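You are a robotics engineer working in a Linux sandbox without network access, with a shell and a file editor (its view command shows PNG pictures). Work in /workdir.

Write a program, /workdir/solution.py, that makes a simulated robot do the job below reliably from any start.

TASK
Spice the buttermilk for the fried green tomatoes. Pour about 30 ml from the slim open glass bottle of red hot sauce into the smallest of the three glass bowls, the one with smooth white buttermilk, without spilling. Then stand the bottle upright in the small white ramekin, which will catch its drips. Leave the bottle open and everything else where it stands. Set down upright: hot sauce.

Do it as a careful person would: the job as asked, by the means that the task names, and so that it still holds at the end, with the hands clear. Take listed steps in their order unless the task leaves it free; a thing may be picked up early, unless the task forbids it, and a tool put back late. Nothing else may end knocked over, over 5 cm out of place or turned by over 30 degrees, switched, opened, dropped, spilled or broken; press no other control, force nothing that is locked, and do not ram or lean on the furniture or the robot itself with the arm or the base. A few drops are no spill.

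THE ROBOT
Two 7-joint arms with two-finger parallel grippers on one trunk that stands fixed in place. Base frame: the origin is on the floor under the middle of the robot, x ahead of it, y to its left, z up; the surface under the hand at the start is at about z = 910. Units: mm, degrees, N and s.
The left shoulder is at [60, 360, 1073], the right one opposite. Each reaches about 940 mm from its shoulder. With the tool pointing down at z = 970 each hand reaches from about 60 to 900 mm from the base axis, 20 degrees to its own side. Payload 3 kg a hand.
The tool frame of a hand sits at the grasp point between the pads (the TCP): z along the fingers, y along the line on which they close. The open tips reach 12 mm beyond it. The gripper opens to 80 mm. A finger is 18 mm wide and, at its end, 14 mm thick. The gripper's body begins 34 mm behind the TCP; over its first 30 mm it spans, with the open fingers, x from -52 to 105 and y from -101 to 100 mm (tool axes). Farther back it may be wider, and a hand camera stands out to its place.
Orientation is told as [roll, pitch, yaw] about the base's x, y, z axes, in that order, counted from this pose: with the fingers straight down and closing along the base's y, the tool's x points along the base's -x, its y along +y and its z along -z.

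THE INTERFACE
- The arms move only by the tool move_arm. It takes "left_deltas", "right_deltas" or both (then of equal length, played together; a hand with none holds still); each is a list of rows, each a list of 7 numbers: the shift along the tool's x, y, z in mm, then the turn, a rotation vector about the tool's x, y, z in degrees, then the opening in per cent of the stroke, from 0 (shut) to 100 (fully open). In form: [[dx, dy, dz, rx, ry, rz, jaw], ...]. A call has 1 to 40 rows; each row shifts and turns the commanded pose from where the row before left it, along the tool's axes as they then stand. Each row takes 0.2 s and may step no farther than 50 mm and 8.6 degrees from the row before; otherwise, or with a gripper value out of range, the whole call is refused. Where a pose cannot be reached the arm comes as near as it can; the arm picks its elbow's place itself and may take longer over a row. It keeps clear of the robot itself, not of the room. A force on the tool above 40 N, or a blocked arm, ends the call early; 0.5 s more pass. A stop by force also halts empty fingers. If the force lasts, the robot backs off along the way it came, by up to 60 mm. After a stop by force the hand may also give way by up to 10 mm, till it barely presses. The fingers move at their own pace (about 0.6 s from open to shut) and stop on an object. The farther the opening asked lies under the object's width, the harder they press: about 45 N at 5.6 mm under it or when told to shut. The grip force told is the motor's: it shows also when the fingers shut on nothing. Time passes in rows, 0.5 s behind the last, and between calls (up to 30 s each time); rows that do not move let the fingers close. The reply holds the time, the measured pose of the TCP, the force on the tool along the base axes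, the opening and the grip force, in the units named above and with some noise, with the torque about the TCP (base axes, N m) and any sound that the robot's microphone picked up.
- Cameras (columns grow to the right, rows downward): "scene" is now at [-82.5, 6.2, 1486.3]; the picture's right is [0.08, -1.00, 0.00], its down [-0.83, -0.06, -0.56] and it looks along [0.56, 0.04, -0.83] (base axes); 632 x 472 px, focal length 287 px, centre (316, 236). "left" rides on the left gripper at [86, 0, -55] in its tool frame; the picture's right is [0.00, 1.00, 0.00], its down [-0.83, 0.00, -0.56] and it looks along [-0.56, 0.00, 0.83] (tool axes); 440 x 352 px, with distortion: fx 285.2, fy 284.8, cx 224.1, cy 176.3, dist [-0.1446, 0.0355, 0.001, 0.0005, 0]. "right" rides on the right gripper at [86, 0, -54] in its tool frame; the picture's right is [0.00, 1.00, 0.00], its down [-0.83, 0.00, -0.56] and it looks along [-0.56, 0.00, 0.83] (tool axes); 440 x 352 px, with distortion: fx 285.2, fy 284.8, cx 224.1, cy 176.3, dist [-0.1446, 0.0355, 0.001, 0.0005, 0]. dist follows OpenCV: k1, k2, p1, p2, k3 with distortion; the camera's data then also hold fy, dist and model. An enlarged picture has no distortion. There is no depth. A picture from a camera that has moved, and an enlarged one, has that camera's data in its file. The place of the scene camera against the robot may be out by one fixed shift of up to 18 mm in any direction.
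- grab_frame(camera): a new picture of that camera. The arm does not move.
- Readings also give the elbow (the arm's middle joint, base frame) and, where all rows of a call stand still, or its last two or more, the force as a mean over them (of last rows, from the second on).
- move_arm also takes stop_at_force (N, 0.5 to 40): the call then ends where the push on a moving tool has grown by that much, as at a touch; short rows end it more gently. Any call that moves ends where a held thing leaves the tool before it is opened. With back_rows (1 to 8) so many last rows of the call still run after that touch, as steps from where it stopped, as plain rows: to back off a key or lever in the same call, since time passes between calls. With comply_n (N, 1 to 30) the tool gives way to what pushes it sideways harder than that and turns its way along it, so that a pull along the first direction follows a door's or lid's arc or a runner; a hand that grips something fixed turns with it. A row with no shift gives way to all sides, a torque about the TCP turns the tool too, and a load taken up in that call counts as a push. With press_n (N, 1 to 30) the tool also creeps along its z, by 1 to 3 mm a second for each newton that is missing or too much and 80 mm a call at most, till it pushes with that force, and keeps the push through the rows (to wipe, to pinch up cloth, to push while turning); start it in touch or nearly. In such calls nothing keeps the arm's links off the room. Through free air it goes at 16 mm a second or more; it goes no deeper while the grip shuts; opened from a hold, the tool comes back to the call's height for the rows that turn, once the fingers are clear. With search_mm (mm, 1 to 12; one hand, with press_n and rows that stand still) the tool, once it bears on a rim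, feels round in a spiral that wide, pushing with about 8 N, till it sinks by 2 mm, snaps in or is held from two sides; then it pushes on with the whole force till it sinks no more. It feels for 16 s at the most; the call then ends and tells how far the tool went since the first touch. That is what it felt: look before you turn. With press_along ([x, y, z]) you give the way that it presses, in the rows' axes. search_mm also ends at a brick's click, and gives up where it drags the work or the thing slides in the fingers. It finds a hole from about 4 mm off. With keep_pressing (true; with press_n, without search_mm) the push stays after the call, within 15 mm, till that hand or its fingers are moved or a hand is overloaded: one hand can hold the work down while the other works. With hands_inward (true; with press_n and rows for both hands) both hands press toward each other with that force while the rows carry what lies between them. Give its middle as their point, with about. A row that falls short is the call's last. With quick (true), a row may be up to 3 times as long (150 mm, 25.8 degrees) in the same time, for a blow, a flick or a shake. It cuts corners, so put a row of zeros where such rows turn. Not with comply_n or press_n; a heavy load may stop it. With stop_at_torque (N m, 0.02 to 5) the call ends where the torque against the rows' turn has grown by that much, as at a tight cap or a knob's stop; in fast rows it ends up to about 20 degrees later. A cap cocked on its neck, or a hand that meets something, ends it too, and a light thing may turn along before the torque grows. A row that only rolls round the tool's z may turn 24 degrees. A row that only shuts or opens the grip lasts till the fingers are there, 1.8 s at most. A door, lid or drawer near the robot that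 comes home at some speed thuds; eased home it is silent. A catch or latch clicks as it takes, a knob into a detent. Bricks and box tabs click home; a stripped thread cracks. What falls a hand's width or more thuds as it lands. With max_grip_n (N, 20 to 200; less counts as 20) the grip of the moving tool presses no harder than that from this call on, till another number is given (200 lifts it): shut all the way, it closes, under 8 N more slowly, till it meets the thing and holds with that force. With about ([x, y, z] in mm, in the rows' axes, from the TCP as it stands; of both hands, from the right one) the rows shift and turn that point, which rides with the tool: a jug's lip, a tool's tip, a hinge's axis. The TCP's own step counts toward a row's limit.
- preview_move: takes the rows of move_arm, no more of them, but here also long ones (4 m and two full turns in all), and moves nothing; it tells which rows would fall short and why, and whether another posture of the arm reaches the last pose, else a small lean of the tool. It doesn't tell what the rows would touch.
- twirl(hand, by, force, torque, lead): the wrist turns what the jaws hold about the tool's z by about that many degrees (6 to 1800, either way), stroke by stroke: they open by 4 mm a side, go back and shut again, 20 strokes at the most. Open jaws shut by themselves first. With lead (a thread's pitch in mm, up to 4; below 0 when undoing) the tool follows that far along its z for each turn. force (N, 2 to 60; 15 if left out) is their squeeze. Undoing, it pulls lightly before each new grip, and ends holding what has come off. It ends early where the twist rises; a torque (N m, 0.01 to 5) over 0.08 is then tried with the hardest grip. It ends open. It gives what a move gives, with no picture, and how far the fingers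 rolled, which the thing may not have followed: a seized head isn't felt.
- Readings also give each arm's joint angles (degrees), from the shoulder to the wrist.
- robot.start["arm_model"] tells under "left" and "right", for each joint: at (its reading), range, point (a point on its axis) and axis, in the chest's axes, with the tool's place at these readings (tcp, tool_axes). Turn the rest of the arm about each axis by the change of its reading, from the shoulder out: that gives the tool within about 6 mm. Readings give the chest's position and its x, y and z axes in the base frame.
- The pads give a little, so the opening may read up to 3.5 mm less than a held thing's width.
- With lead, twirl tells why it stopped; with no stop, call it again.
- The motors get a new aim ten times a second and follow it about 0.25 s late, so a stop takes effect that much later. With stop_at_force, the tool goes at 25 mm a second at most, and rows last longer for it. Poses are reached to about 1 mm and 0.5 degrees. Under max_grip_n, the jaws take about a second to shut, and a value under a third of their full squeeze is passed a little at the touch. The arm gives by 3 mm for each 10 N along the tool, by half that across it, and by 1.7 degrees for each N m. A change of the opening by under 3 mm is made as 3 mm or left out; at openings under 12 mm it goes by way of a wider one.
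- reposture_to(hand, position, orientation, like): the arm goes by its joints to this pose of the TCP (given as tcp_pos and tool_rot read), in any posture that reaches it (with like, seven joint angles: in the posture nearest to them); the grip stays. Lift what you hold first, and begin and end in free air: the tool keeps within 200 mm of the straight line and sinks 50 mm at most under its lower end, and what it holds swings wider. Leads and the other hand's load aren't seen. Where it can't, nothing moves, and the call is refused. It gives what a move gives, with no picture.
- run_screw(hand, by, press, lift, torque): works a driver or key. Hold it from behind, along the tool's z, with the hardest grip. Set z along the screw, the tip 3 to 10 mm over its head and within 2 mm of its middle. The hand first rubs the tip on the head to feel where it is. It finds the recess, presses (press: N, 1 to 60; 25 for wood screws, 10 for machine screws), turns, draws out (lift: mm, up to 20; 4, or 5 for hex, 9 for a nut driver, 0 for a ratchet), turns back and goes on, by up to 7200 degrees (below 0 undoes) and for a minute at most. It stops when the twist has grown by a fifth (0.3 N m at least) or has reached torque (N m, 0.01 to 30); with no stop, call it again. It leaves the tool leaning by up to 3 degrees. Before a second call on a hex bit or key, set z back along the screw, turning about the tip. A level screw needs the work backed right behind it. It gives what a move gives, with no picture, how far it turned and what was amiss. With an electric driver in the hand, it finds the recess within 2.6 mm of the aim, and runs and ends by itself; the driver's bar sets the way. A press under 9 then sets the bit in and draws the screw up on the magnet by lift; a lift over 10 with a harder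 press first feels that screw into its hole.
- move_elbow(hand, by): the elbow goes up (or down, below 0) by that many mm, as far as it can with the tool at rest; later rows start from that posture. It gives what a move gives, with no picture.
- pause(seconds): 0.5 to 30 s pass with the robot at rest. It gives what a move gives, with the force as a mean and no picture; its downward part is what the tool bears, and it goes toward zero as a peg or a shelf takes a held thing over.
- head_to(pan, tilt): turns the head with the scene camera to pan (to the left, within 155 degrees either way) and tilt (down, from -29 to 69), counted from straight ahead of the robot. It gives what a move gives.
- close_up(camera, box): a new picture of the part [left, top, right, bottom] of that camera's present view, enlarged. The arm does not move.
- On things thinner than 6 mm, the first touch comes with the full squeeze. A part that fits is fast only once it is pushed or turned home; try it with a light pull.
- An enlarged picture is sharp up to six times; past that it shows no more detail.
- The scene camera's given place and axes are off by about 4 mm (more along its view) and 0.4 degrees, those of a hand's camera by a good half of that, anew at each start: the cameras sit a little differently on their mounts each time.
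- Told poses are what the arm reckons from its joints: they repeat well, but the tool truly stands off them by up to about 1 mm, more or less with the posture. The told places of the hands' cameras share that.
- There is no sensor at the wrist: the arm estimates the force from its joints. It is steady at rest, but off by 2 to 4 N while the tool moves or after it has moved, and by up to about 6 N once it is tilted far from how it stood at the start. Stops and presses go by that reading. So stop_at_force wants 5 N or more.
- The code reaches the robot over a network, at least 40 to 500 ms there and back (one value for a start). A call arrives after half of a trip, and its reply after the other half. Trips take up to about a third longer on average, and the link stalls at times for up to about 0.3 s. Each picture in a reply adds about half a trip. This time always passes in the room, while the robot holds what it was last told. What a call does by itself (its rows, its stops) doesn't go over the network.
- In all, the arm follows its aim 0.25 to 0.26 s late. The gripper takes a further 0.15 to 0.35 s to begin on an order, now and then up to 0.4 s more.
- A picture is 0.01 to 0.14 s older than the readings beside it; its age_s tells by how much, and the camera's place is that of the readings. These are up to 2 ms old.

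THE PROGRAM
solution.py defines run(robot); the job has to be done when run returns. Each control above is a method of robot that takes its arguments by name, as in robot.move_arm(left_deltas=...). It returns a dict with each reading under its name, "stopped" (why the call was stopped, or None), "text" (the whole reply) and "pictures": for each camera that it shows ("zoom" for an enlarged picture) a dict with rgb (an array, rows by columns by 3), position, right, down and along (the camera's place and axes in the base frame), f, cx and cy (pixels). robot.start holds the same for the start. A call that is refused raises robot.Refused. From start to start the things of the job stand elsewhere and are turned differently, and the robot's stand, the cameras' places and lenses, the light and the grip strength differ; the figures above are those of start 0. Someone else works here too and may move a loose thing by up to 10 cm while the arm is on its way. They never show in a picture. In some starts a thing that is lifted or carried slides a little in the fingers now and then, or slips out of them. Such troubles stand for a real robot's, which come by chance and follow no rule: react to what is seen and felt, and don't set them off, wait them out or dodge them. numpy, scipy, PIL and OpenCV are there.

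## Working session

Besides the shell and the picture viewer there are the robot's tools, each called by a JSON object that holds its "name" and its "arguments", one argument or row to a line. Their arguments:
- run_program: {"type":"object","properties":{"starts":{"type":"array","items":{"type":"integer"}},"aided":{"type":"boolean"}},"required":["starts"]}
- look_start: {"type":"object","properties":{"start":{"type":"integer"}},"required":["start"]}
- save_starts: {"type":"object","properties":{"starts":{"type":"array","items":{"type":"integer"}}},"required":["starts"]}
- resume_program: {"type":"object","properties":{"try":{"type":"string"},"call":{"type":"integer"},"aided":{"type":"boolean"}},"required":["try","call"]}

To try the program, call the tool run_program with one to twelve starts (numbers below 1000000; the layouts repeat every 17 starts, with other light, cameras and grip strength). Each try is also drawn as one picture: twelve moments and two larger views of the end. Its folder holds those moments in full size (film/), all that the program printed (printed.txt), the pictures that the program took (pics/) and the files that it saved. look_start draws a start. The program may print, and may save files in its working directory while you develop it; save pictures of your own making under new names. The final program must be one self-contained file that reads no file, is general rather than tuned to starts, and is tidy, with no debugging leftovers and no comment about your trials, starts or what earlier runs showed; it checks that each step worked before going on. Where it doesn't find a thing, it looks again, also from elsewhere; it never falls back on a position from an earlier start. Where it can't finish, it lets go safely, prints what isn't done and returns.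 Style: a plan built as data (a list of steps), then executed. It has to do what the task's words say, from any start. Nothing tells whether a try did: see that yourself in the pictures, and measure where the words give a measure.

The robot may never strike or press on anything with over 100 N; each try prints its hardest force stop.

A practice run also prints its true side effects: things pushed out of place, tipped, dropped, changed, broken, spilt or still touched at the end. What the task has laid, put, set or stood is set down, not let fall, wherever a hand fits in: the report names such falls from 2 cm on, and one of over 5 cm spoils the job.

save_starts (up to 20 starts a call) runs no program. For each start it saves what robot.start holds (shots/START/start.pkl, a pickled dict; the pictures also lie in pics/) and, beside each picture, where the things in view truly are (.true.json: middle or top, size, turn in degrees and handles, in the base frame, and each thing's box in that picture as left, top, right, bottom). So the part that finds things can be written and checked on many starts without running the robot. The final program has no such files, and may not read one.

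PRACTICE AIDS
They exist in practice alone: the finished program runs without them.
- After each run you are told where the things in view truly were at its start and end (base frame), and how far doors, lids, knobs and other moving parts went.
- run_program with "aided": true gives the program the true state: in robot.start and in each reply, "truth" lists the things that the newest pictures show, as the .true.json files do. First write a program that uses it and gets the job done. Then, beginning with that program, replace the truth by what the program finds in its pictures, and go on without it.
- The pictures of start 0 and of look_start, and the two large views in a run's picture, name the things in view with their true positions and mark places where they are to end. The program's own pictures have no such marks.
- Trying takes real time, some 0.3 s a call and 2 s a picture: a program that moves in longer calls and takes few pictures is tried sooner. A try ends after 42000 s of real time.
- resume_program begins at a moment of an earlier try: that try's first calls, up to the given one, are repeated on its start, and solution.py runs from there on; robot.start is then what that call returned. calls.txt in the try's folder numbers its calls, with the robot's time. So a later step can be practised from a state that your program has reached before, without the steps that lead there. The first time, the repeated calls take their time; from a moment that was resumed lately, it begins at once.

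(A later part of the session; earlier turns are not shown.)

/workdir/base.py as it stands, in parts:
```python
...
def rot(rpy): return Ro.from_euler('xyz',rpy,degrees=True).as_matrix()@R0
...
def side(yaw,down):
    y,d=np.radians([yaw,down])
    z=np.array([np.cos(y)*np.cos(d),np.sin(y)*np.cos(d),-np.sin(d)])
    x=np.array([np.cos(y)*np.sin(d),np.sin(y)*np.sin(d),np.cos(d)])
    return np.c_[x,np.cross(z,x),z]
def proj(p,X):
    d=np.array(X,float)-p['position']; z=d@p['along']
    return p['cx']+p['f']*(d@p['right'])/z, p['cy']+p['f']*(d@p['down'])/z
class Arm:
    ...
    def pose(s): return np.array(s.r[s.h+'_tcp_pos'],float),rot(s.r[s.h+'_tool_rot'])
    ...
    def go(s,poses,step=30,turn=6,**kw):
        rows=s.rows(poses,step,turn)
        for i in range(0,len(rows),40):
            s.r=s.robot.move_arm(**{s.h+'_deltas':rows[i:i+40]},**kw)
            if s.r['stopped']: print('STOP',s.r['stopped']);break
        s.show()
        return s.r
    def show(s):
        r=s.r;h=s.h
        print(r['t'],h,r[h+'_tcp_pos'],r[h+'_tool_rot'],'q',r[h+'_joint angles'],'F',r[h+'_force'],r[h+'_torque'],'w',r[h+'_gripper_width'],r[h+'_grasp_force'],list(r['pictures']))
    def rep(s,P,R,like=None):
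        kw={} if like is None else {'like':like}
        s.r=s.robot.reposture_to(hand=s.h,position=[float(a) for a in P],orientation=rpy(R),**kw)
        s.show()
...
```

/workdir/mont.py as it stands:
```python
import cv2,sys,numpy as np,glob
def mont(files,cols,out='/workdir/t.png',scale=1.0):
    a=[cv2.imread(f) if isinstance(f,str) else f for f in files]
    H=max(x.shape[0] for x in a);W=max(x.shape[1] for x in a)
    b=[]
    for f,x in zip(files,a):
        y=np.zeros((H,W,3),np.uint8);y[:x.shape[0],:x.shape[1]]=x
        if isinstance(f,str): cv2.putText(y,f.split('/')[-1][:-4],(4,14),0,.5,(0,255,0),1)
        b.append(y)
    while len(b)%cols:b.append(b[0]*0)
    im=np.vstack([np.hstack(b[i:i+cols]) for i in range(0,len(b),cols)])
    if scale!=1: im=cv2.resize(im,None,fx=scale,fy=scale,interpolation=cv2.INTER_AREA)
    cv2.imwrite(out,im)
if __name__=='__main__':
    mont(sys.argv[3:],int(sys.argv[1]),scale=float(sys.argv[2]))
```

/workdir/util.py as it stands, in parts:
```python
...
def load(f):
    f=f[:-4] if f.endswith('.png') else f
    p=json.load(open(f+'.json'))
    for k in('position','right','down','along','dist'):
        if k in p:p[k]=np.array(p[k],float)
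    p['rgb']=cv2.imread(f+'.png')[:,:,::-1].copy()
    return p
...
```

View /workdir/t.png

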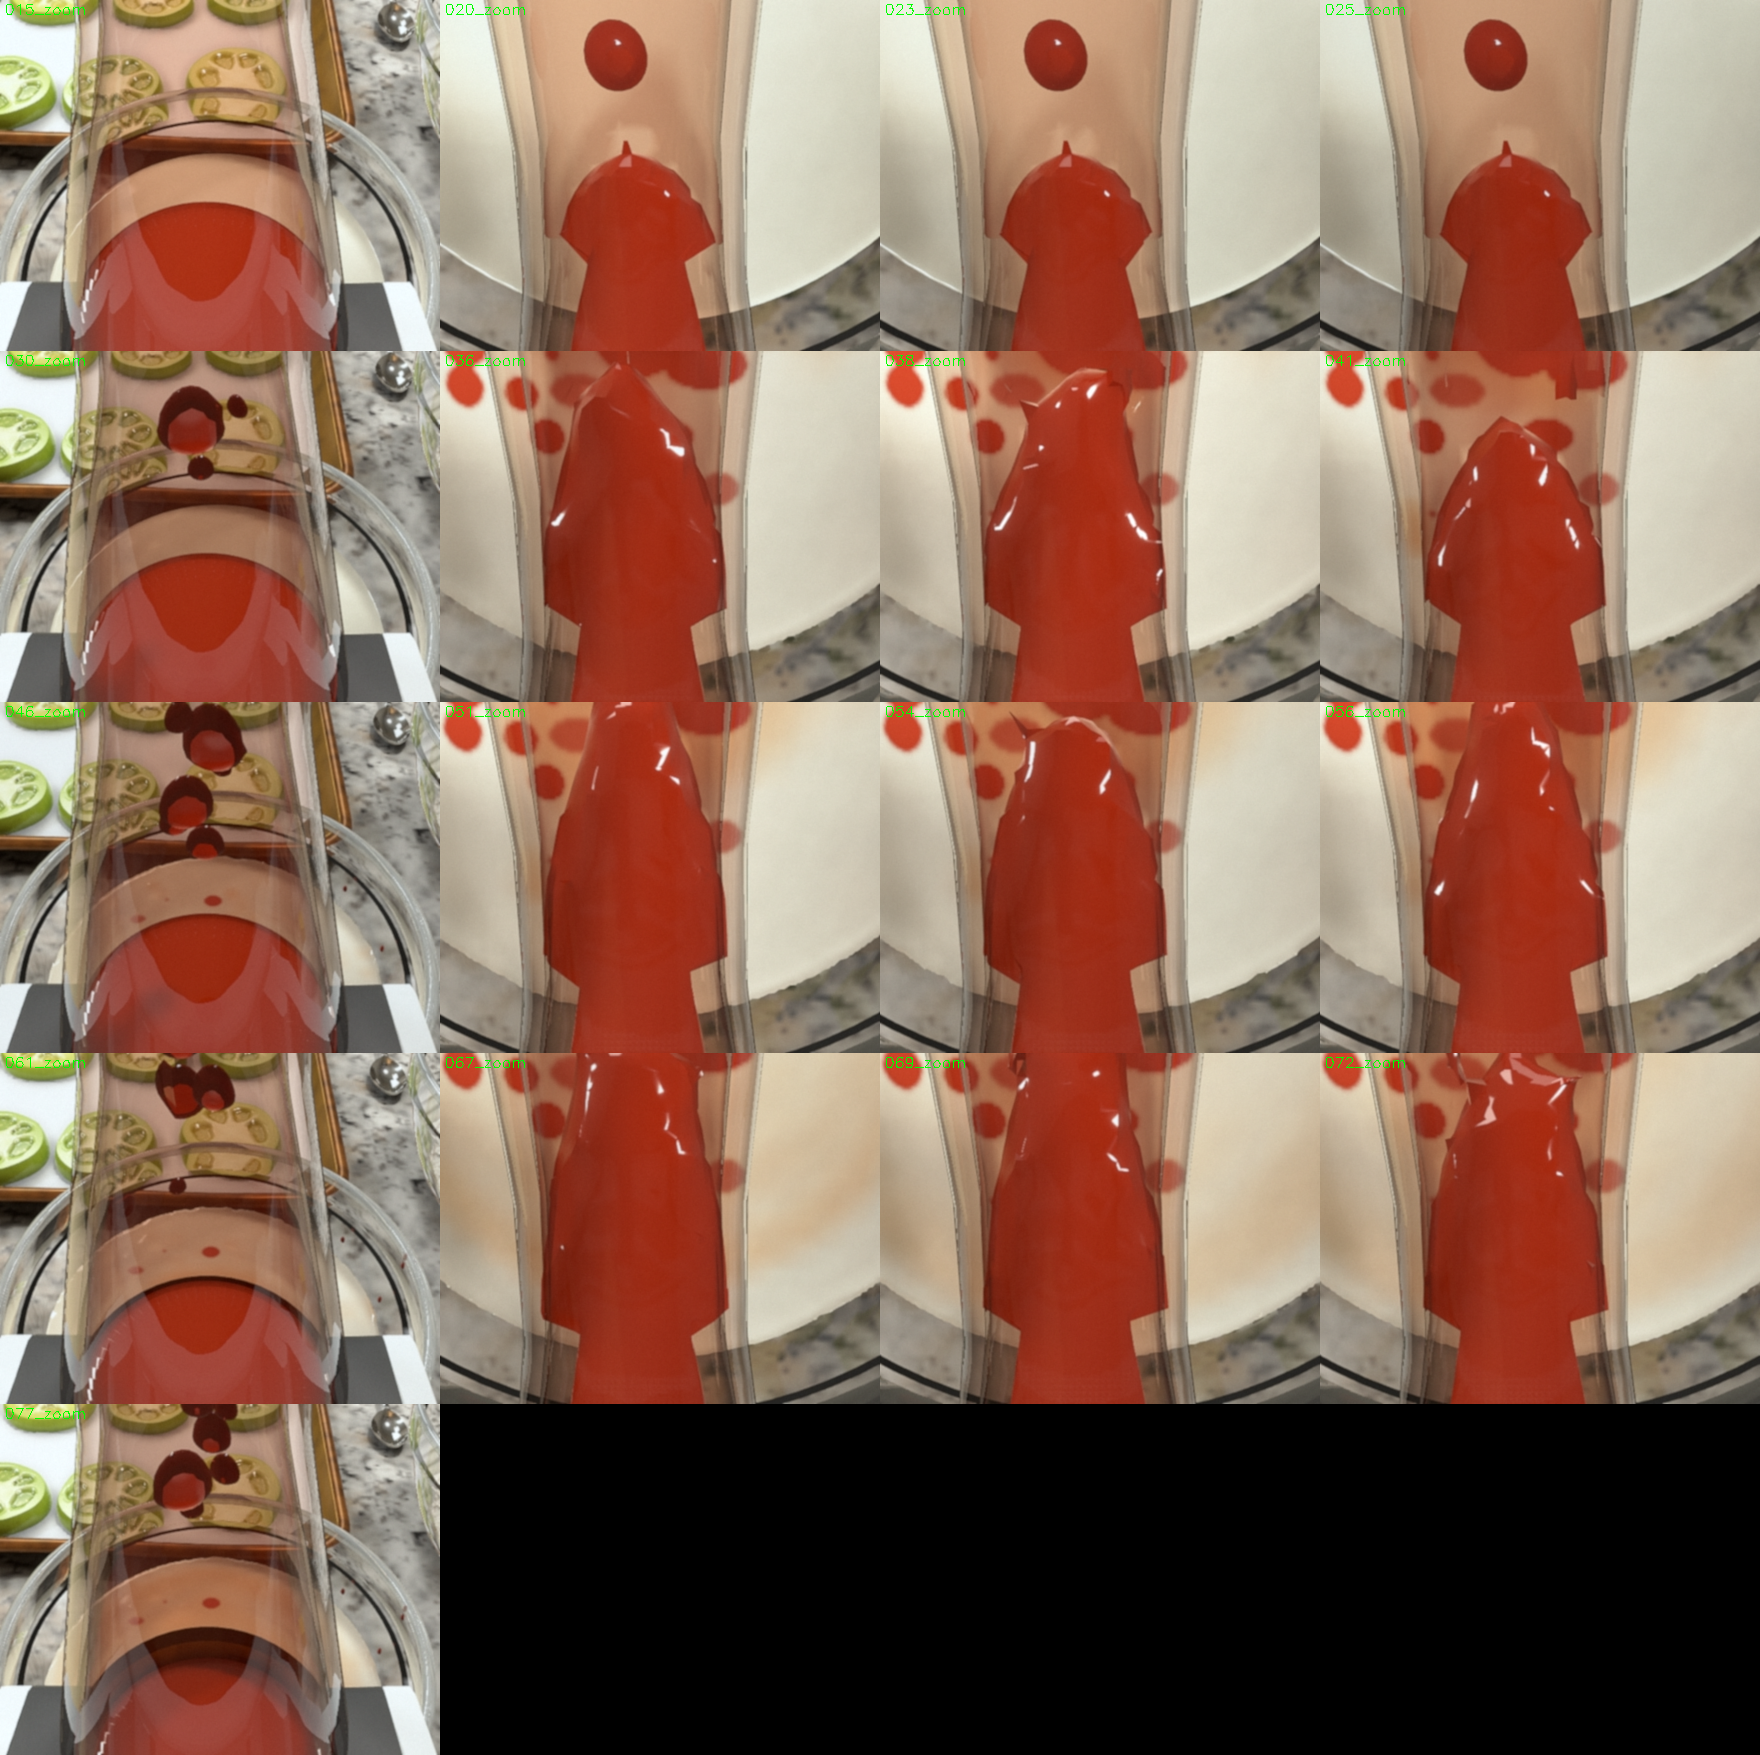

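View /workdir/runs/004_start0/film.png

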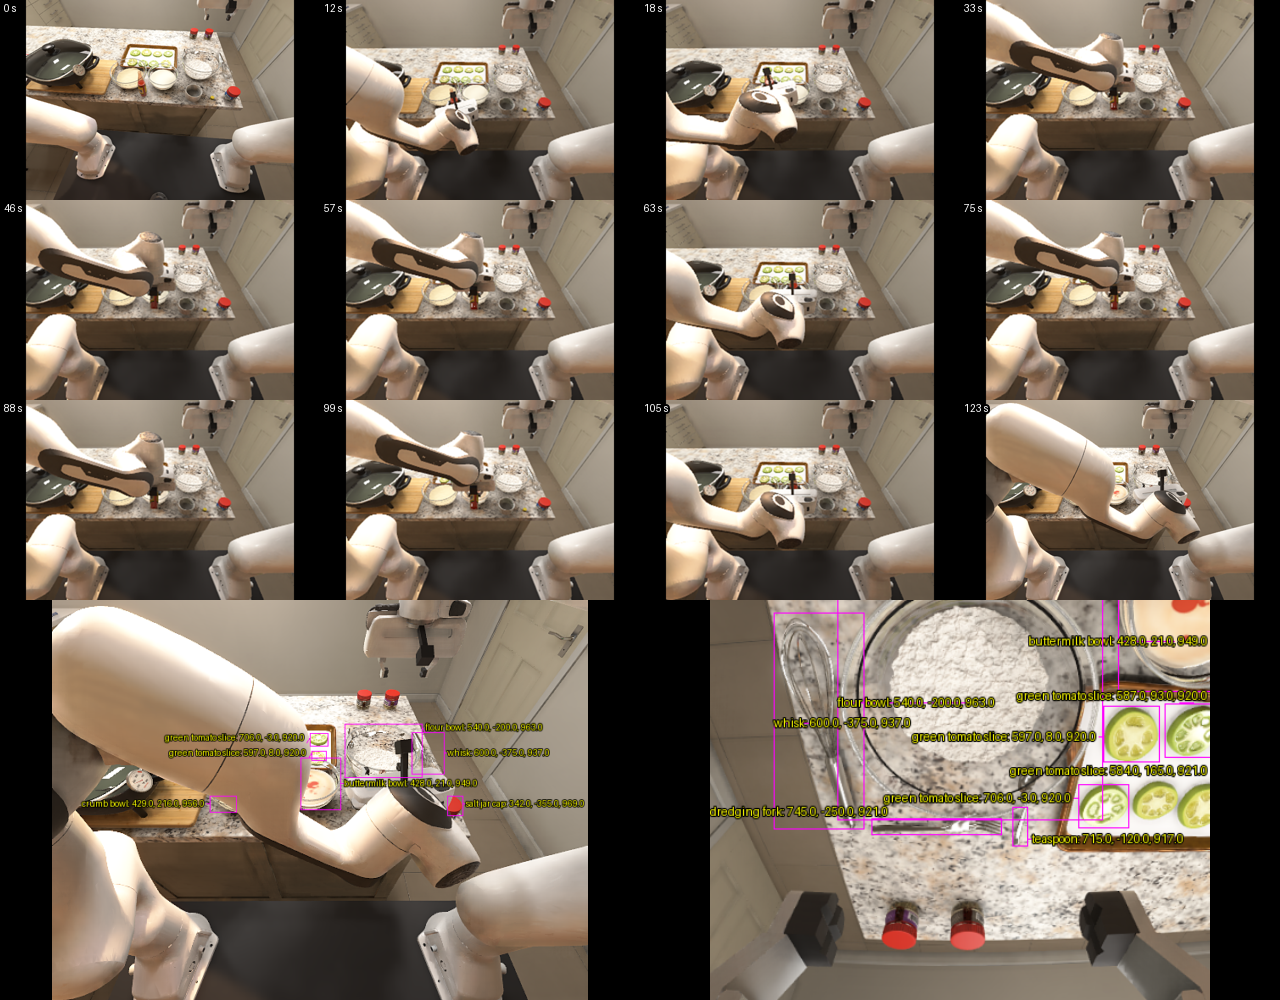

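```bash
cd /workdir; cat base.py > solution.py; cat >> solution.py <<'E'
def prev(A,poses):
    rows=A.rows(poses,step=1e9,turn=1e9)
    r=A.robot.preview_move(**{A.h+'_deltas':rows})
    return r
def run(robot):
    A=Arm(robot,'left');B=Arm(robot,'right')
    robot.head_to(pan=0,tilt=50)
    A.rep([330,20,1110],side(0,10),like=[71,-22,2,156,-93,71,-46])
    first=True
    for rm in ([343,-153],[286,-191],[405,-226],[286,-260],[330,-280]):
        for yaw in (10,0,-10,-20,-30,-45):
            r=prev(A,[([*rm,1110],side(yaw,10)),([*rm,1000],side(yaw,10))])
            if first: print({k:v for k,v in r.items() if k!='truth'});first=False
            print(rm,yaw,r['text'])
    for b in ([282,175],[282,75],[252,270],[382,175],[332,225],[382,270]):
        for yaw in (0,10,20,30,45):
            R=side(yaw,10);u=side(yaw,0)[:,2];G=np.array([*b,1000.])
            r=prev(A,[(G-u*80+[0,0,100],R),(G-u*80,R),(G,R),(G+[0,0,110],R)])
            print(b,yaw,r['text'])
    B.rep([500,-150,1230],rot([0,0,0]))
    A.go([([420,60,1130],side(0,10))])
    cam=np.array([400,-260,1130.]);Rb=side(90,-34)
    for like in ([0,0,0,150,90,60,-35],):
        try:
            B.rep(cam-Rb@[86,0,-54],Rb)
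        except robot.Refused as e: print(e)
    robot.grab_frame(camera='right')
    robot.grab_frame(camera='scene')
E
```

```text
(no output)
```

{"name": "run_program", "arguments": {
  "starts": [0],
  "aided": true
}}

```text
start 0: the program ran to its end; ended at 15 s after 67 calls; force stops 0; side effects: none; picture: runs/005_start0/film.png
truly, at the start (base frame, mm): hot sauce bottle middle [332.0, 125.0, 995.0], turned 128.0 degrees; buttermilk bowl middle [428.0, 21.0, 949.0], turned 90.0 degrees; sauce bowl middle [343.0, -153.0, 933.0], turned 134.0 degrees; flour bowl middle [540.0, -200.0, 963.0], turned 90.0 degrees; salt jar cap middle [342.0, -355.0, 969.0], turned 102.0 degrees; whisk middle [600.0, -375.0, 937.0], turned -180.0 degrees; teaspoon middle [715.0, -120.0, 917.0], turned 176.0 degrees; crumb bowl middle [429.0, 216.0, 956.0], turned 90.0 degrees; hot sauce cap middle [330.0, -260.0, 917.0], turned 90.0 degrees; dial thermometer middle [357.0, 509.0, 1029.0], turned -10.0 degrees; salt jar middle [342.0, -355.0, 942.0], turned 102.0 degrees; dredging fork middle [745.0, -250.0, 921.0], turned 94.0 degrees; green tomato slice middle [597.0, 8.0, 920.0], turned -129.0 degrees; green tomato slice middle [584.0, 165.0, 921.0], turned 137.0 degrees; green tomato slice middle [594.0, 241.0, 920.0], turned 90.0 degrees; green tomato slice middle [706.0, -3.0, 920.0], turned 59.0 degrees
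truly, at the end (base frame, mm): buttermilk bowl middle [428.0, 21.0, 949.0], turned 90.0 degrees; sauce bowl middle [343.0, -153.0, 933.0], turned 134.0 degrees; crumb bowl middle [429.0, 216.0, 956.0], turned 90.0 degrees; green tomato slice middle [587.0, 93.0, 920.0], turned -176.0 degrees; green tomato slice middle [597.0, 8.0, 920.0], turned -129.0 degrees; flour bowl middle [540.0, -200.0, 963.0], turned 90.0 degrees; green tomato slice middle [584.0, 165.0, 921.0], turned 137.0 degrees; green tomato slice middle [594.0, 241.0, 920.0], turned 90.0 degrees; baking tray middle [659.0, 126.0, 922.0], turned 88.0 degrees; paper towel middle [659.0, 127.0, 914.0], its own corners [[766.0, -52.0, 915.0], [776.0, 300.0, 914.0], [552.0, 306.0, 914.0], [542.0, -46.0, 914.0]], 100% lying open; green tomato slice middle [696.0, 76.0, 920.0], turned 12.0 degrees; green tomato slice middle [706.0, -3.0, 920.0], turned 59.0 degrees; salt jar cap middle [342.0, -355.0, 969.0], turned 102.0 degrees; green tomato slice middle [707.0, 156.0, 920.0], turned -35.0 degrees; teaspoon middle [715.0, -120.0, 917.0], turned 176.0 degrees; hot sauce cap middle [330.0, -260.0, 917.0], turned 90.0 degrees
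st pose)
[382, 175] 0 left hand would fall short: row 1, 2, 3, 4 (row 1: joint 4 at its end (1 is at the shoulder); short by 59.0 mm and 0.0 degrees; another posture of the arm reaches the last pose)
[382, 175] 10 left hand would fall short: row 1, 2, 3, 4 (row 1: joint 4 at its end (1 is at the shoulder); short by 20.0 mm and 1.0 degrees; another posture of the arm reaches the last pose)
[382, 175] 20 every row is in reach
[382, 175] 30 every row is in reach
[382, 175] 45 every row is in reach
[332, 225] 0 left hand would fall short: row 1, 2, 3, 4 (row 1: joint 4 at its end (1 is at the shoulder); short by 121.0 mm and 0.0 degrees; no clear posture reaches the last pose from here; it does with the tool turned by [3.0, 0.0, 15.0] degrees about the base axes)
[332, 225] 10 left hand would fall short: row 1, 2, 3, 4 (row 1: joint 4 at its end (1 is at the shoulder); short by 88.0 mm and 4.0 degrees; another posture of the arm reaches the last pose)
[332, 225] 20 left hand would fall short: row 1, 2, 3, 4 (row 1: the arm would meet the robot's body; short by 6.0 mm and 1.0 degrees; another posture of the arm reaches the last pose)
[332, 225] 30 left hand would fall short: row 3, 4 (row 3: the arm would meet the robot's body; short by 5.0 mm and 0.0 degrees; another posture of the arm reaches the last pose)
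[332, 225] 45 every row is in reach
[382, 270] 0 left hand would fall short: row 1, 2, 3, 4 (row 1: joint 4 at its end (1 is at the shoulder); short by 151.0 mm and 0.0 degrees; another posture of the arm reaches the last pose)
[382, 270] 10 left hand would fall short: row 1, 2, 3, 4 (row 1: joint 4 at its end (1 is at the shoulder); short by 124.0 mm and 5.0 degrees; another posture of the arm reaches the last pose)
[382, 270] 20 left hand would fall short: row 1, 2, 3, 4 (row 1: joint 4 at its end (1 is at the shoulder); short by 85.0 mm and 7.0 degrees; another posture of the arm reaches the last pose)
[382, 270] 30 left hand would fall short: row 2, 3, 4 (row 2: the arm would meet the robot's body; short by 100.0 mm and 0.0 degrees; another posture of the arm reaches the last pose)
[382, 270] 45 every row is in reach
13.3 right [499.6, -149.8, 1230.0] [0.1, -0.1, 0.1] q [12.5, -13.6, 11.4, 109.9, 2.7, 83.3, 23.2] F [0.7, 0.0, 0.2] [0.09, -0.01, 0.05] w 79.9 0.0 []
14.7 left [420.8, 60.9, 1129.5] [-0.6, 80.0, 179.5] q [59.6, -26.8, -4.8, 154.9, -105.9, 58.1, -51.2] F [1.6, -5.2, 1.9] [0.25, 0.39, 0.61] w 79.9 0.0 []
it found no way there; nothing moved
```

```bash
cd /workdir/runs/005_start0; sed 's/left hand would fall short//; s/(1 is at the shoulder)//' printed.txt | cut -c1-190 | head -52; python3 /workdir/mont.py 2 1 $(ls pics/*scene.png | tail -1) $(ls pics/*right.png | tail -1)
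```

```text
4.2 left [329.3, 19.2, 1110.1] [-0.4, 80.0, 179.7] q [68.8, -25.0, 5.3, 156.3, -91.5, 69.7, -49.5] F [1.3, -5.1, 1.5] [0.12, 0.39, 0.62] w 79.9 0.1 []
{'stopped': None, 'text': ': row 2 (row 2: the arm would meet the other arm; short by 95.0 mm and 0.0 degrees; another posture of the arm reaches the last pose)', 'left hand would fall short
[343, -153] 10 : row 2 (row 2: the arm would meet the other arm; short by 95.0 mm and 0.0 degrees; another posture of the arm reaches the last pose)
[343, -153] 0 every row is in reach
[343, -153] -10 every row is in reach
[343, -153] -20 every row is in reach
[343, -153] -30 every row is in reach
[343, -153] -45 every row is in reach
[286, -191] 10 : row 1, 2 (row 1: the arm would meet the other arm; short by 42.0 mm and 2.0 degrees; no clear posture reaches the last pose from here; it does with the tool turned by [3.0, 
[286, -191] 0 : row 1, 2 (row 1: the arm would meet the other arm; short by 8.0 mm and 0.0 degrees; no clear posture reaches the last pose from here; it does with the tool turned by [0.0, -1
[286, -191] -10 every row is in reach
[286, -191] -20 every row is in reach
[286, -191] -30 every row is in reach
[286, -191] -45 every row is in reach
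[405, -226] 10 every row is in reach
[405, -226] 0 every row is in reach
[405, -226] -10 every row is in reach
[405, -226] -20 every row is in reach
[405, -226] -30 every row is in reach
[405, -226] -45 every row is in reach
[286, -260] 10 : row 1, 2 (row 1: the arm would meet the other arm; short by 103.0 mm and 3.0 degrees; no clear posture reaches the last pose from here; it does with the tool turned by [0.0,
[286, -260] 0 : row 1, 2 (row 1: the arm would meet the other arm; short by 77.0 mm and 0.0 degrees; no clear posture reaches the last pose from here; it does with the tool turned by [-2.0, 
[286, -260] -10 : row 1, 2 (row 1: the arm would meet the other arm; short by 43.0 mm and 2.0 degrees; no clear posture reaches the last pose from here; it does with the tool turned by [-3.0
[286, -260] -20 : row 2 (row 2: the arm would meet the other arm; short by 102.0 mm and 0.0 degrees; another posture of the arm reaches the last pose)
[286, -260] -30 every row is in reach
[286, -260] -45 every row is in reach
[330, -280] 10 : row 1, 2 (row 1: the arm would meet the other arm; short by 111.0 mm and 3.0 degrees; no clear posture reaches the last pose from here; it does with the tool turned by [0.0,
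[330, -280] 0 : row 1, 2 (row 1: the arm would meet the other arm; short by 84.0 mm and 0.0 degrees; no clear posture reaches the last pose from here; it does with the tool turned by [-4.0, 
[330, -280] -10 : row 1, 2 (row 1: the arm would meet the other arm; short by 48.0 mm and 2.0 degrees; no clear posture reaches the last pose from here; it does with the tool turned by [-3.0
[330, -280] -20 : row 2 (row 2: the arm would meet the other arm; short by 98.0 mm and 0.0 degrees; another posture of the arm reaches the last pose)
[330, -280] -30 every row is in reach
[330, -280] -45 every row is in reach
[282, 175] 0 : row 1, 2, 3, 4 (row 1: joint 4 at its end ; short by 88.0 mm and 0.0 degrees; another posture of the arm reaches the last pose)
[282, 175] 10 : row 2, 3, 4 (row 2: the arm would meet the robot's body; short by 92.0 mm and 0.0 degrees; another posture of the arm reaches the last pose)
[282, 175] 20 every row is in reach
[282, 175] 30 every row is in reach
[282, 175] 45 every row is in reach
[282, 75] 0 every row is in reach
[282, 75] 10 every row is in reach
[282, 75] 20 every row is in reach
[282, 75] 30 every row is in reach
[282, 75] 45 every row is in reach
[252, 270] 0 : row 1, 2, 3, 4 (row 1: joint 4 at its end ; short by 191.0 mm and 0.0 degrees; no clear posture reaches the last pose from here; it does with the tool turned by [4.0, 21.0, 21
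[252, 270] 10 : row 1, 2, 3, 4 (row 1: joint 4 at its end ; short by 158.0 mm and 6.0 degrees; no clear posture reaches the last pose from here; it does with the tool turned by [-4.0, 10.0, 
[252, 270] 20 : row 1, 2, 3, 4 (row 1: the arm would meet the robot's body; short by 82.0 mm and 6.0 degrees; no clear posture reaches the last pose from here; it does with the tool turned b
[252, 270] 30 : row 2, 3, 4 (row 2: the arm would meet the robot's body; short by 99.0 mm and 0.0 degrees; no clear posture reaches the last pose from here; it does with the tool turned by [
[252, 270] 45 : row 3, 4 (row 3: the arm would meet the robot's body; short by 18.0 mm and 0.0 degrees; another posture of the arm reaches the last pose)
[382, 175] 0 : row 1, 2, 3, 4 (row 1: joint 4 at its end ; short by 59.0 mm and 0.0 degrees; another posture of the arm reaches the last pose)
[382, 175] 10 : row 1, 2, 3, 4 (row 1: joint 4 at its end ; short by 20.0 mm and 1.0 degrees; another posture of the arm reaches the last pose)
[382, 175] 20 every row is in reach
[382, 175] 30 every row is in reach
[382, 175] 45 every row is in reach
```

View /workdir/t.png

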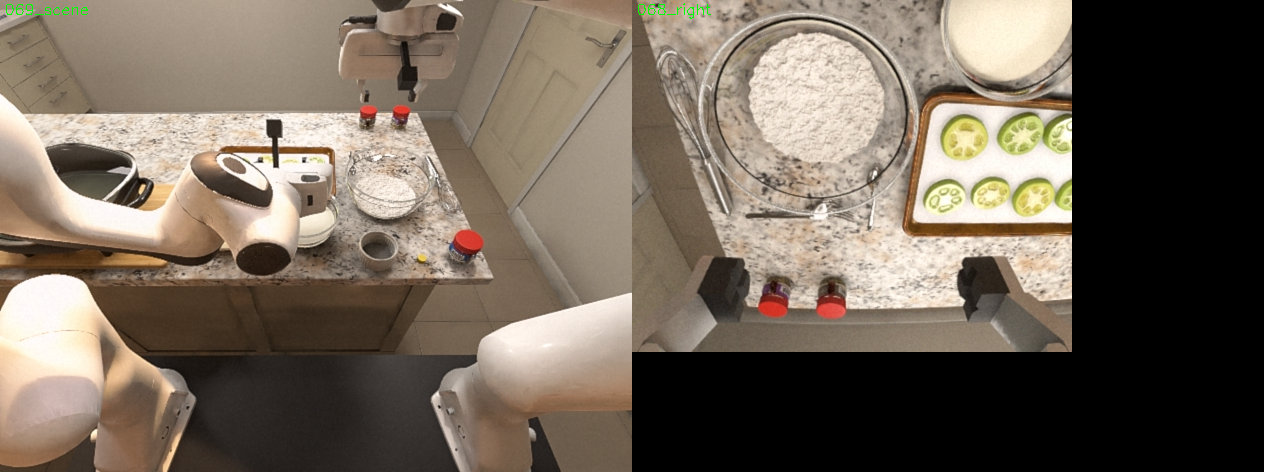

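```bash
cd /workdir; cat base.py > solution.py; cat >> solution.py <<'E'
H_=np.array([3,96,100,147,161,171.]);Rr=np.array([18.6,18.6,18.2,7.7,6.3,6.3])
def run(robot):
    log=[]
    T={}
    def note(tag,r):
        for t in r.get('truth',[]): T[t['name']]=t
        p=list(r['pictures'].values())[0]
        log.append(dict(tag=tag,pic=p,truth=r.get('truth'),left=A.pose(),right=B.pose()))
        bt=[(t['name'][:6],t['centre'],t['tilt']) for t in r.get('truth',[]) if t['name'] in('hot sauce bottle','buttermilk bowl','sauce bowl')]
        print(tag,bt)
        return p
    def full(tag,cam): return note(tag,robot.grab_frame(camera=cam))
    def zm(tag,cam,p,X,half):
        u,v=proj(p,X);H,W=p['rgb'].shape[:2];hv=half*H/W
        u=np.clip(u,half,W-half);v=np.clip(v,hv,H-hv)
        return note(tag,robot.close_up(camera=cam,box=[int(u-half),int(v-hv),int(u+half),int(v+hv)]))
    def c(n): return np.array(T[n]['centre'])
    for t in robot.start['truth']: T[t['name']]=t
    A=Arm(robot,'left');B=Arm(robot,'right')
    robot.head_to(pan=0,tilt=50)
    p=full('scene','scene')
    zm('sceneL','scene',p,[390,120,950],110);zm('sceneR','scene',p,[390,-140,950],110)
    b=c('hot sauce bottle');bw=c('buttermilk bowl')
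    def observe(X,az,el,dist,rep=False):
        Rb=side(az,el-34);cam=X-side(az,el)[:,2]*dist
        if rep: B.rep(cam-Rb@[86,0,-54],Rb,like=[10,10,0,110,-90,110,-35])
        else: B.go([(cam-Rb@[86,0,-54],Rb)])
    hold=np.array([bw[0]-90,bw[1],1095])
    observe(hold,120,40,330,True)
    p=full('obs0','right')
    psi,al,gh=22,10,82
    R=side(psi,al);G=np.array([b[0],b[1],910+gh]);u=side(psi,0)[:,2]
    A.rep(G-u*110+[0,0,130],R,like=[75,-15,0,150,-75,85,-35])
    A.jaw=78
    full('pre0','left')
    A.go([(G-u*100+[0,0,10],R)])
    p=full('pre1','left');b=c('hot sauce bottle');G=np.array([b[0],b[1],910+gh])
    zm('pre1z','left',p,b,150)
    A.go([(G-u*45,R)],step=15)
    p=full('pre2','left');b=c('hot sauce bottle');G=np.array([b[0],b[1],910+gh])
    A.go([(G-u*45,R),(G-u*2,R)],step=15)
    full('pre3','left')
    A.jaw=0
    A.r=robot.move_arm(left_deltas=[[0,0,0,0,0,0,0]]*3);A.show()
    A.go([(G-u*2+[0,0,15],R)],step=5)
    full('lift','left')
    A.go([(G-u*2+[0,0,115],R)],step=15)
    def lip_pose(t,lip,yaw=0):
        Rt=side(yaw,al+t);S=side(yaw,t)
        return lip-S[:,0]*(171-gh)-S[:,2]*10,Rt
    def at(t):
        tr=np.radians(t)
        z=988+18+max(171*np.cos(tr)*min(1,np.clip((80-t)/20,0,1)+.55)+12*np.sin(tr),14)
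        return lip_pose(t,np.array([bw[0]-5-80*max(0,1-t/50),bw[1],z]))
    A.go([at(0)],step=20)
    po=full('obs1','right');bw=c('buttermilk bowl')
    def look(tag):
        robot.pause(seconds=1)
        full(tag+'_own','left')
        if tag.startswith('u'): note(tag+'_ownz',robot.close_up(camera='left',box=[130,190,320,342]))
        zm(tag+'_obs','right',po,A.pose()[0]+A.pose()[1][:,0]*4,100)
    look('u0')
    for k,t in enumerate((84.5,87)):
        A.go([at(a) for a in (10,20,30,40,50,60)],step=25,turn=6)
        if k==0: look('t0')
        A.go([at(a) for a in (70,75)],step=25,turn=3)
        A.go([at(t)],turn=1)
        robot.pause(seconds=2)
        zm(f'p{k}_obs','right',po,[bw[0]-30,bw[1],1000],90)
        robot.pause(seconds=3)
        A.go([at(a) for a in (75,70,60)],step=25,turn=4)
        look(f't{k+1}')
        A.go([at(a) for a in (50,40,30,20,10,0)],step=25,turn=6)
        look(f'u{k+1}')
    zm('bowl','right',po,bw,90)
    rm=c('sauce bowl')
    observe(np.array([rm[0],rm[1],980]),130,45,400)
    po=full('obs2','right');rm=c('sauce bowl')
    zm('ram0','right',po,rm,90)
    R=side(-15,al);u=side(-15,0)[:,2]
    P=np.array([rm[0],rm[1],910+gh])-2*u
    A.go([(P+[0,0,110],R)],step=20)
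    A.go([(P+[0,0,70],R)],step=15)
    full('obs3','right');rm=c('sauce bowl')
    zm('ram1','right',po,rm+[0,0,70],110)
    P=np.array([rm[0],rm[1],910+gh])-2*u
    A.go([(P+[0,0,70],R),(P+[0,0,25],R)],step=15)
    print(A.go([(P+[0,0,-8],R)],step=2,stop_at_force=6)['text'][:100])
    A.jaw=90
    A.r=robot.move_arm(left_deltas=[[0,0,0,0,0,0,90]]*3);A.show()
    P,R=A.pose()
    A.go([(P-u*70,R)],step=15)
    full('end_own','left')
    zm('end','right',po,rm+[0,0,70],110)
    A.go([(P-u*80+[0,0,120],R)],step=15)
    pickle.dump(log,open('log.pkl','wb'))
E
```

```text
(no output)
```

{"name": "run_program", "arguments": {
  "starts": [2,4],
  "aided": true
}}

```text
start 2: the program ran to its end; ended at 89 s after 73 calls; force stops 0; side effects: none; picture: runs/006_start2/film.png
truly, at the start (base frame, mm): hot sauce bottle middle [282.0, 175.0, 995.0], turned 128.0 degrees; buttermilk bowl middle [378.0, 71.0, 949.0], turned 90.0 degrees; sauce bowl middle [285.0, -94.0, 933.0], turned 94.0 degrees; flour bowl middle [490.0, -150.0, 963.0], turned 90.0 degrees; dredging fork middle [695.0, -200.0, 921.0], turned 94.0 degrees; teaspoon middle [665.0, -70.0, 917.0], turned 176.0 degrees; whisk middle [550.0, -325.0, 937.0], turned -180.0 degrees; dial thermometer middle [307.0, 559.0, 1029.0], turned -10.0 degrees; crumb bowl middle [379.0, 266.0, 956.0], turned 90.0 degrees; white pepper jar cap middle [900.0, -150.0, 969.0], turned 90.0 degrees; green tomato slice middle [544.0, 291.0, 920.0], turned 90.0 degrees; green tomato slice middle [656.0, 47.0, 920.0], turned 59.0 degrees; glass lid middle [380.0, 637.0, 1093.0], turned 71.0 degrees; garlic powder jar cap middle [900.0, -270.0, 969.0], turned 90.0 degrees; green tomato slice middle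 [534.0, 215.0, 921.0], turned 137.0 degrees; green tomato slice middle [547.0, 58.0, 920.0], turned -129.0 degrees
truly, at the end (base frame, mm): hot sauce bottle middle [285.0, -94.0, 1003.0], turned 92.0 degrees; buttermilk bowl middle [378.0, 71.0, 949.0], turned 90.0 degrees; sauce bowl middle [285.0, -94.0, 933.0], turned 94.0 degrees; salt jar cap middle [292.0, -305.0, 969.0], turned 102.0 degrees; flour bowl middle [490.0, -150.0, 963.0], turned 90.0 degrees; hot sauce cap middle [280.0, -210.0, 917.0], turned 90.0 degrees; salt jar middle [292.0, -305.0, 942.0], turned 102.0 degrees; whisk middle [550.0, -325.0, 937.0], turned -180.0 degrees; green tomato slice middle [547.0, 58.0, 920.0], turned -129.0 degrees; crumb bowl middle [379.0, 266.0, 956.0], turned 90.0 degrees; green tomato slice middle [537.0, 143.0, 920.0], turned -176.0 degrees
 0), ('sauce ', [285.0, -94.0, 933.0], 0)]
u2_obs [('hot sa', [285.0, 71.0, 1092.0], 0), ('butter', [378.0, 71.0, 949.0], 0), ('sauce ', [285.0, -94.0, 933.0], 0)]
bowl [('hot sa', [285.0, 71.0, 1092.0], 0), ('butter', [378.0, 71.0, 949.0], 0), ('sauce ', [285.0, -94.0, 933.0], 0)]
74.4 right [443.2, -282.7, 1168.1] [-1.2, 78.9, -51.1] q [-89.7, 66.3, 99.8, 122.1, 13.5, 95.7, 84.3] F [0.5, 0.0, 0.6] [-0.21, -0.11, 0.03] w 80.0 0.0 []
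obs2 [('hot sa', [285.0, 71.0, 1092.0], 0), ('butter', [378.0, 71.0, 949.0], 0), ('sauce ', [285.0, -94.0, 933.0], 0)]
ram0 [('hot sa', [285.0, 71.0, 1092.0], 0), ('butter', [378.0, 71.0, 949.0], 0), ('sauce ', [285.0, -94.0, 933.0], 0)]
77.1 left [283.3, -94.2, 1101.5] [-0.8, 80.0, 164.2] q [75.2, -13.0, 5.7, 146.0, -98.6, 64.7, -46.9] F [-0.9, -1.6, 0.4] [0.25, 0.35, 0.22] w 39.0 24.6 []
78.3 left [283.5, -93.0, 1061.7] [-0.6, 80.0, 164.4] q [74.7, -8.3, 6.5, 147.0, -101.0, 66.1, -41.0] F [0.6, -1.9, -0.4] [0.07, 0.24, 0.23] w 39.0 24.0 []
obs3 [('hot sa', [286.0, -94.0, 1065.0], 0), ('butter', [378.0, 71.0, 949.0], 0), ('sauce ', [285.0, -94.0, 933.0], 0)]
ram1 [('hot sa', [286.0, -93.0, 1066.0], 0), ('butter', [378.0, 71.0, 949.0], 0), ('sauce ', [285.0, -94.0, 933.0], 0)]
80.0 left [283.1, -93.8, 1017.3] [2.1, 80.1, 167.1] q [74.3, -2.0, 7.5, 146.9, -103.5, 68.4, -34.0] F [-0.5, -1.5, 1.0] [0.18, 0.32, 0.2] w 39.0 23.6 []
STOP stopped in row 12 (left hand): the force on the tool changed by as much as was asked; the commanded pose now lies on the row's line, as far along as the tool got
83.0 left [283.1, -93.8, 999.8] [-0.5, 79.9, 164.6] q [74.1, 0.7, 7.8, 146.7, -104.2, 69.3, -32.2] F [0.1, -1.5, 0.5] [0.07, 0.21, 0.09] w 39.0 23.9 []
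t: 83.0
left_tcp_pos: [283.1, -93.8, 999.8]
left_tool_rot: [-0.5, 79.9, 164.6]
left_force: [0.1, -1.
84.6 left [283.0, -93.9, 999.8] [-0.7, 79.9, 164.3] q [74.1, 0.7, 7.8, 146.7, -104.2, 69.3, -32.3] F [-0.4, -1.6, 1.2] [0.05, 0.22, 0.07] w 72.0 0.1 []
86.2 left [214.6, -75.3, 999.8] [-0.7, 80.0, 164.4] q [78.9, -2.6, 14.0, 150.7, -94.6, 74.6, -32.3] F [-0.2, -2.6, 1.1] [0.21, 0.25, 0.27] w 72.0 0.1 []
end_own [('hot sa', [285.0, -94.0, 1003.0], 0), ('butter', [378.0, 71.0, 949.0], 0), ('sauce ', [285.0, -94.0, 933.0], 0)]
end [('hot sa', [285.0, -94.0, 1003.0], 0), ('butter', [378.0, 71.0, 949.0], 0), ('sauce ', [285.0, -94.0, 933.0], 0)]
88.9 left [206.2, -73.4, 1120.1] [-0.8, 79.9, 164.2] q [78.7, -20.0, 14.3, 149.9, -86.8, 70.6, -50.8] F [-1.1, -2.2, 0.8] [0.15, 0.2, 0.21] w 72.0 0.1 []

start 4: the program ran to its end; ended at 88 s after 73 calls; force stops 0; side effects: none; picture: runs/006_start4/film.png
truly, at the start (base frame, mm): hot sauce bottle middle [382.0, 75.0, 995.0], turned 128.0 degrees; buttermilk bowl middle [478.0, -29.0, 949.0], turned 90.0 degrees; sauce bowl middle [405.0, -226.0, 933.0], turned -81.0 degrees; crumb bowl middle [479.0, 166.0, 956.0], turned 90.0 degrees; salt jar cap middle [392.0, -405.0, 969.0], turned 102.0 degrees; green tomato slice middle [634.0, 115.0, 921.0], turned 137.0 degrees; flour bowl middle [590.0, -250.0, 963.0], turned 90.0 degrees; green tomato slice middle [644.0, 190.0, 920.0], turned 90.0 degrees; green tomato slice middle [637.0, 43.0, 920.0], turned -176.0 degrees; baking tray middle [709.0, 76.0, 922.0], turned 88.0 degrees; paper towel middle [709.0, 77.0, 914.0], its own corners [[816.0, -102.0, 915.0], [826.0, 250.0, 914.0], [602.0, 256.0, 914.0], [592.0, -96.0, 914.0]], 100% lying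 open; hot sauce cap middle [380.0, -310.0, 917.0], turned 90.0 degrees; salt jar middle [392.0, -405.0, 942.0], turned 102.0 degrees; dial thermometer middle [407.0, 459.0, 1029.0], turned -11.0 degrees; green tomato slice middle [750.0, 191.0, 920.0], turned -82.0 degrees; green tomato slice middle [757.0, 106.0, 920.0], turned -35.0 degrees
truly, at the end (base frame, mm): hot sauce bottle middle [406.0, -226.0, 1003.0], turned 93.0 degrees; buttermilk bowl middle [478.0, -29.0, 949.0], turned 90.0 degrees; sauce bowl middle [405.0, -226.0, 933.0], turned -80.0 degrees; hot sauce cap middle [380.0, -310.0, 917.0], turned 90.0 degrees; salt jar cap middle [392.0, -405.0, 969.0], turned 102.0 degrees; whisk middle [650.0, -425.0, 937.0], turned 180.0 degrees; flour bowl middle [590.0, -250.0, 963.0], turned 90.0 degrees; salt jar middle [392.0, -405.0, 942.0], turned 102.0 degrees; green tomato slice middle [647.0, -43.0, 920.0], turned -129.0 degrees; crumb bowl middle [479.0, 166.0, 956.0], turned 90.0 degrees; green tomato slice middle [637.0, 43.0, 920.0], turned -176.0 degrees
s [('hot sa', [385.0, -29.0, 1091.0], 0), ('butter', [478.0, -29.0, 949.0], 0), ('sauce ', [405.0, -226.0, 933.0], 0)]
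bowl [('hot sa', [385.0, -29.0, 1091.0], 0), ('butter', [478.0, -29.0, 949.0], 0), ('sauce ', [405.0, -226.0, 933.0], 0)]
73.6 right [562.8, -414.6, 1166.7] [-1.1, 79.4, -51.1] q [-70.9, 66.5, 84.7, 81.1, 10.9, 120.2, 82.4] F [0.6, 1.5, -1.8] [-0.06, 0.02, 0.19] w 80.1 0.0 []
obs2 [('hot sa', [385.0, -29.0, 1090.0], 0), ('butter', [478.0, -29.0, 949.0], 0), ('sauce ', [405.0, -226.0, 933.0], 0)]
ram0 [('hot sa', [385.0, -28.0, 1090.0], 0), ('butter', [478.0, -29.0, 949.0], 0), ('sauce ', [405.0, -226.0, 933.0], 0)]
76.5 left [402.9, -225.8, 1102.3] [0.2, 80.1, 165.1] q [68.6, 12.2, 1.3, 115.9, -105.1, 56.6, -50.6] F [-1.9, -1.5, -3.4] [0.01, -0.11, 0.25] w 38.7 42.4 []
77.8 left [403.1, -225.8, 1062.2] [0.1, 80.2, 165.0] q [68.6, 15.8, 1.6, 116.5, -107.6, 58.1, -45.9] F [-2.4, -1.5, -2.5] [0.13, -0.21, 0.23] w 38.7 42.8 []
obs3 [('hot sa', [405.0, -226.0, 1064.0], 0), ('butter', [478.0, -29.0, 949.0], 0), ('sauce ', [405.0, -226.0, 933.0], 0)]
ram1 [('hot sa', [405.0, -226.0, 1064.0], 0), ('butter', [478.0, -29.0, 949.0], 0), ('sauce ', [405.0, -226.0, 933.0], 0)]
79.5 left [402.7, -225.0, 1016.1] [0.3, 80.2, 165.3] q [68.7, 20.2, 1.8, 116.7, -110.2, 59.9, -40.8] F [-1.9, -2.2, -3.3] [0.14, -0.29, 0.32] w 38.7 42.2 []
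STOP stopped in row 10 (left hand): the force on the tool changed by as much as was asked; the commanded pose now lies on the row's line, as far along as the tool got
82.1 left [403.7, -225.2, 1001.9] [-0.2, 80.1, 164.8] q [68.7, 21.8, 1.8, 116.4, -110.9, 60.4, -39.5] F [-2.0, -2.7, -0.9] [0.12, -0.08, 0.14] w 38.7 41.9 []
t: 82.1
left_tcp_pos: [403.7, -225.2, 1001.9]
left_tool_rot: [-0.2, 80.1, 164.8]
left_force: [-2.0, 
83.7 left [403.7, -225.3, 1001.8] [-0.2, 80.1, 165.3] q [68.7, 22.0, 1.9, 116.2, -110.3, 60.8, -39.7] F [-2.0, -2.1, -0.3] [0.06, -0.03, 0.14] w 71.7 0.0 []
85.3 left [335.5, -206.7, 1002.1] [-0.1, 80.1, 165.3] q [72.5, 16.9, 5.3, 124.1, -106.0, 66.6, -38.5] F [-1.0, -2.5, -1.6] [0.05, -0.17, 0.21] w 71.7 0.0 []
end_own [('hot sa', [406.0, -226.0, 1003.0], 0), ('butter', [478.0, -29.0, 949.0], 0), ('sauce ', [405.0, -226.0, 933.0], 0)]
end [('hot sa', [406.0, -226.0, 1003.0], 0), ('butter', [478.0, -29.0, 949.0], 0), ('sauce ', [405.0, -226.0, 933.0], 0)]
88.0 left [327.0, -205.2, 1121.2] [-0.5, 80.0, 165.0] q [71.2, 4.3, 6.8, 123.8, -99.1, 63.4, -52.3] F [-2.4, -3.5, -1.4] [0.08, -0.26, 0.29] w 71.7 0.0 []
```

```bash
cd /workdir; cat > lg.py <<'E'
import pickle,sys,cv2,glob
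from mont import mont
def L(run):
    return {e['tag']:e for e in pickle.load(open(f'/workdir/runs/{run}/log.pkl','rb'))}
def tagged(e,s=''):
    im=e['pic']['rgb'][:,:,::-1].copy();cv2.putText(im,s+e['tag'],(4,14),0,.5,(0,255,0),1);return im
if __name__=='__main__':
    ims=[]
    for run in sys.argv[2].split(','):
        d=L(run)
        ims+=[tagged(d[t],run[4:]+' ') for t in sys.argv[3].split(',') if t in d]
    mont(ims,int(sys.argv[1]))
E
grep -v "^[a-z]" runs/006_start2/printed.txt | head -12; python3 lg.py 4 006_start2 obs0,pre1,pre2,pre3,u0_own,u0_ownz,u1_ownz,u2_ownz,u0_obs,u1_obs,u2_obs,bowl,t0_own,t1_own,t2_own,p1_obs,t0_obs,t1_obs,t2_obs,ram1
```

```text
6.4 right [392.3, -109.6, 1216.3] [2.5, 84.1, -57.6] q [-85.5, 64.4, 113.2, 140.3, 30.1, 61.2, 86.1] F [-0.3, -0.4, -1.0] [-0.02, 0.02, -0.13] w 80.0 0.0 []
9.8 left [179.8, 133.7, 1122.5] [-0.2, 80.1, -158.3] q [89.1, -34.7, 17.7, 160.2, -52.1, 106.1, -47.8] F [-0.8, -4.1, 1.6] [0.11, 0.31, 0.57] w 80.0 0.0 []
11.5 left [189.6, 138.1, 1001.4] [0.1, 80.0, -157.7] q [84.4, -16.7, 19.2, 164.6, -52.1, 94.6, -28.2] F [-0.3, -5.1, 2.4] [0.07, 0.33, 0.73] w 62.0 0.0 []
13.2 left [239.7, 157.7, 991.8] [-0.4, 79.9, -158.2] q [78.9, -19.5, 14.3, 169.6, -61.4, 89.0, -28.5] F [-2.0, -4.4, 1.8] [-0.02, 0.29, 0.57] w 62.0 0.0 []
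14.7 left [280.3, 174.2, 991.9] [-0.4, 79.9, -158.8] q [75.5, -22.7, 7.4, 172.8, -71.5, 85.6, -29.6] F [-0.7, -4.2, 1.5] [0.02, 0.29, 0.59] w 62.0 0.0 []
16.6 left [280.1, 174.2, 991.9] [-0.2, 79.9, -158.6] q [75.5, -22.7, 7.4, 172.8, -71.4, 85.6, -29.5] F [-0.6, -3.9, 2.0] [0.0, 0.31, 0.57] w 39.0 24.0 []
18.1 left [280.8, 174.5, 1007.4] [0.6, 80.3, -157.3] q [75.6, -25.8, 7.7, 172.8, -70.6, 86.9, -32.4] F [-0.3, -4.2, -0.5] [-0.01, 0.29, 0.53] w 39.0 23.8 []
20.2 left [280.4, 173.9, 1106.9] [-0.3, 80.0, -158.2] q [77.6, -45.2, 7.3, 171.0, -69.1, 92.9, -52.9] F [-0.3, -2.4, -1.0] [0.05, 0.27, 0.51] w 39.0 24.0 []
22.0 left [283.1, 71.6, 1087.8] [-0.3, 80.0, 179.7] q [78.4, -35.3, 3.7, 167.6, -86.7, 75.5, -48.7] F [-1.2, -1.6, -1.1] [-0.02, 0.29, 0.3] w 39.0 23.6 []
27.1 left [290.0, 70.2, 1066.5] [0.1, 19.8, 179.8] q [88.4, -42.3, -28.3, 155.9, -42.7, 61.1, -94.0] F [0.1, -1.7, -0.1] [0.28, 0.03, 0.16] w 39.0 24.1 []
30.8 left [284.6, 71.4, 1039.4] [-0.1, 5.1, -179.7] q [92.4, -39.7, -37.0, 154.0, -31.5, 61.0, -102.0] F [1.0, -1.4, -1.9] [0.11, 0.09, 0.16] w 39.0 23.7 []
33.4 left [284.0, 71.3, 1028.8] [0.1, -4.5, 179.8] q [96.8, -38.5, -44.4, 151.6, -24.7, 62.8, -108.0] F [0.2, -1.3, -1.6] [0.11, 0.1, 0.02] w 39.0 24.0 []
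```

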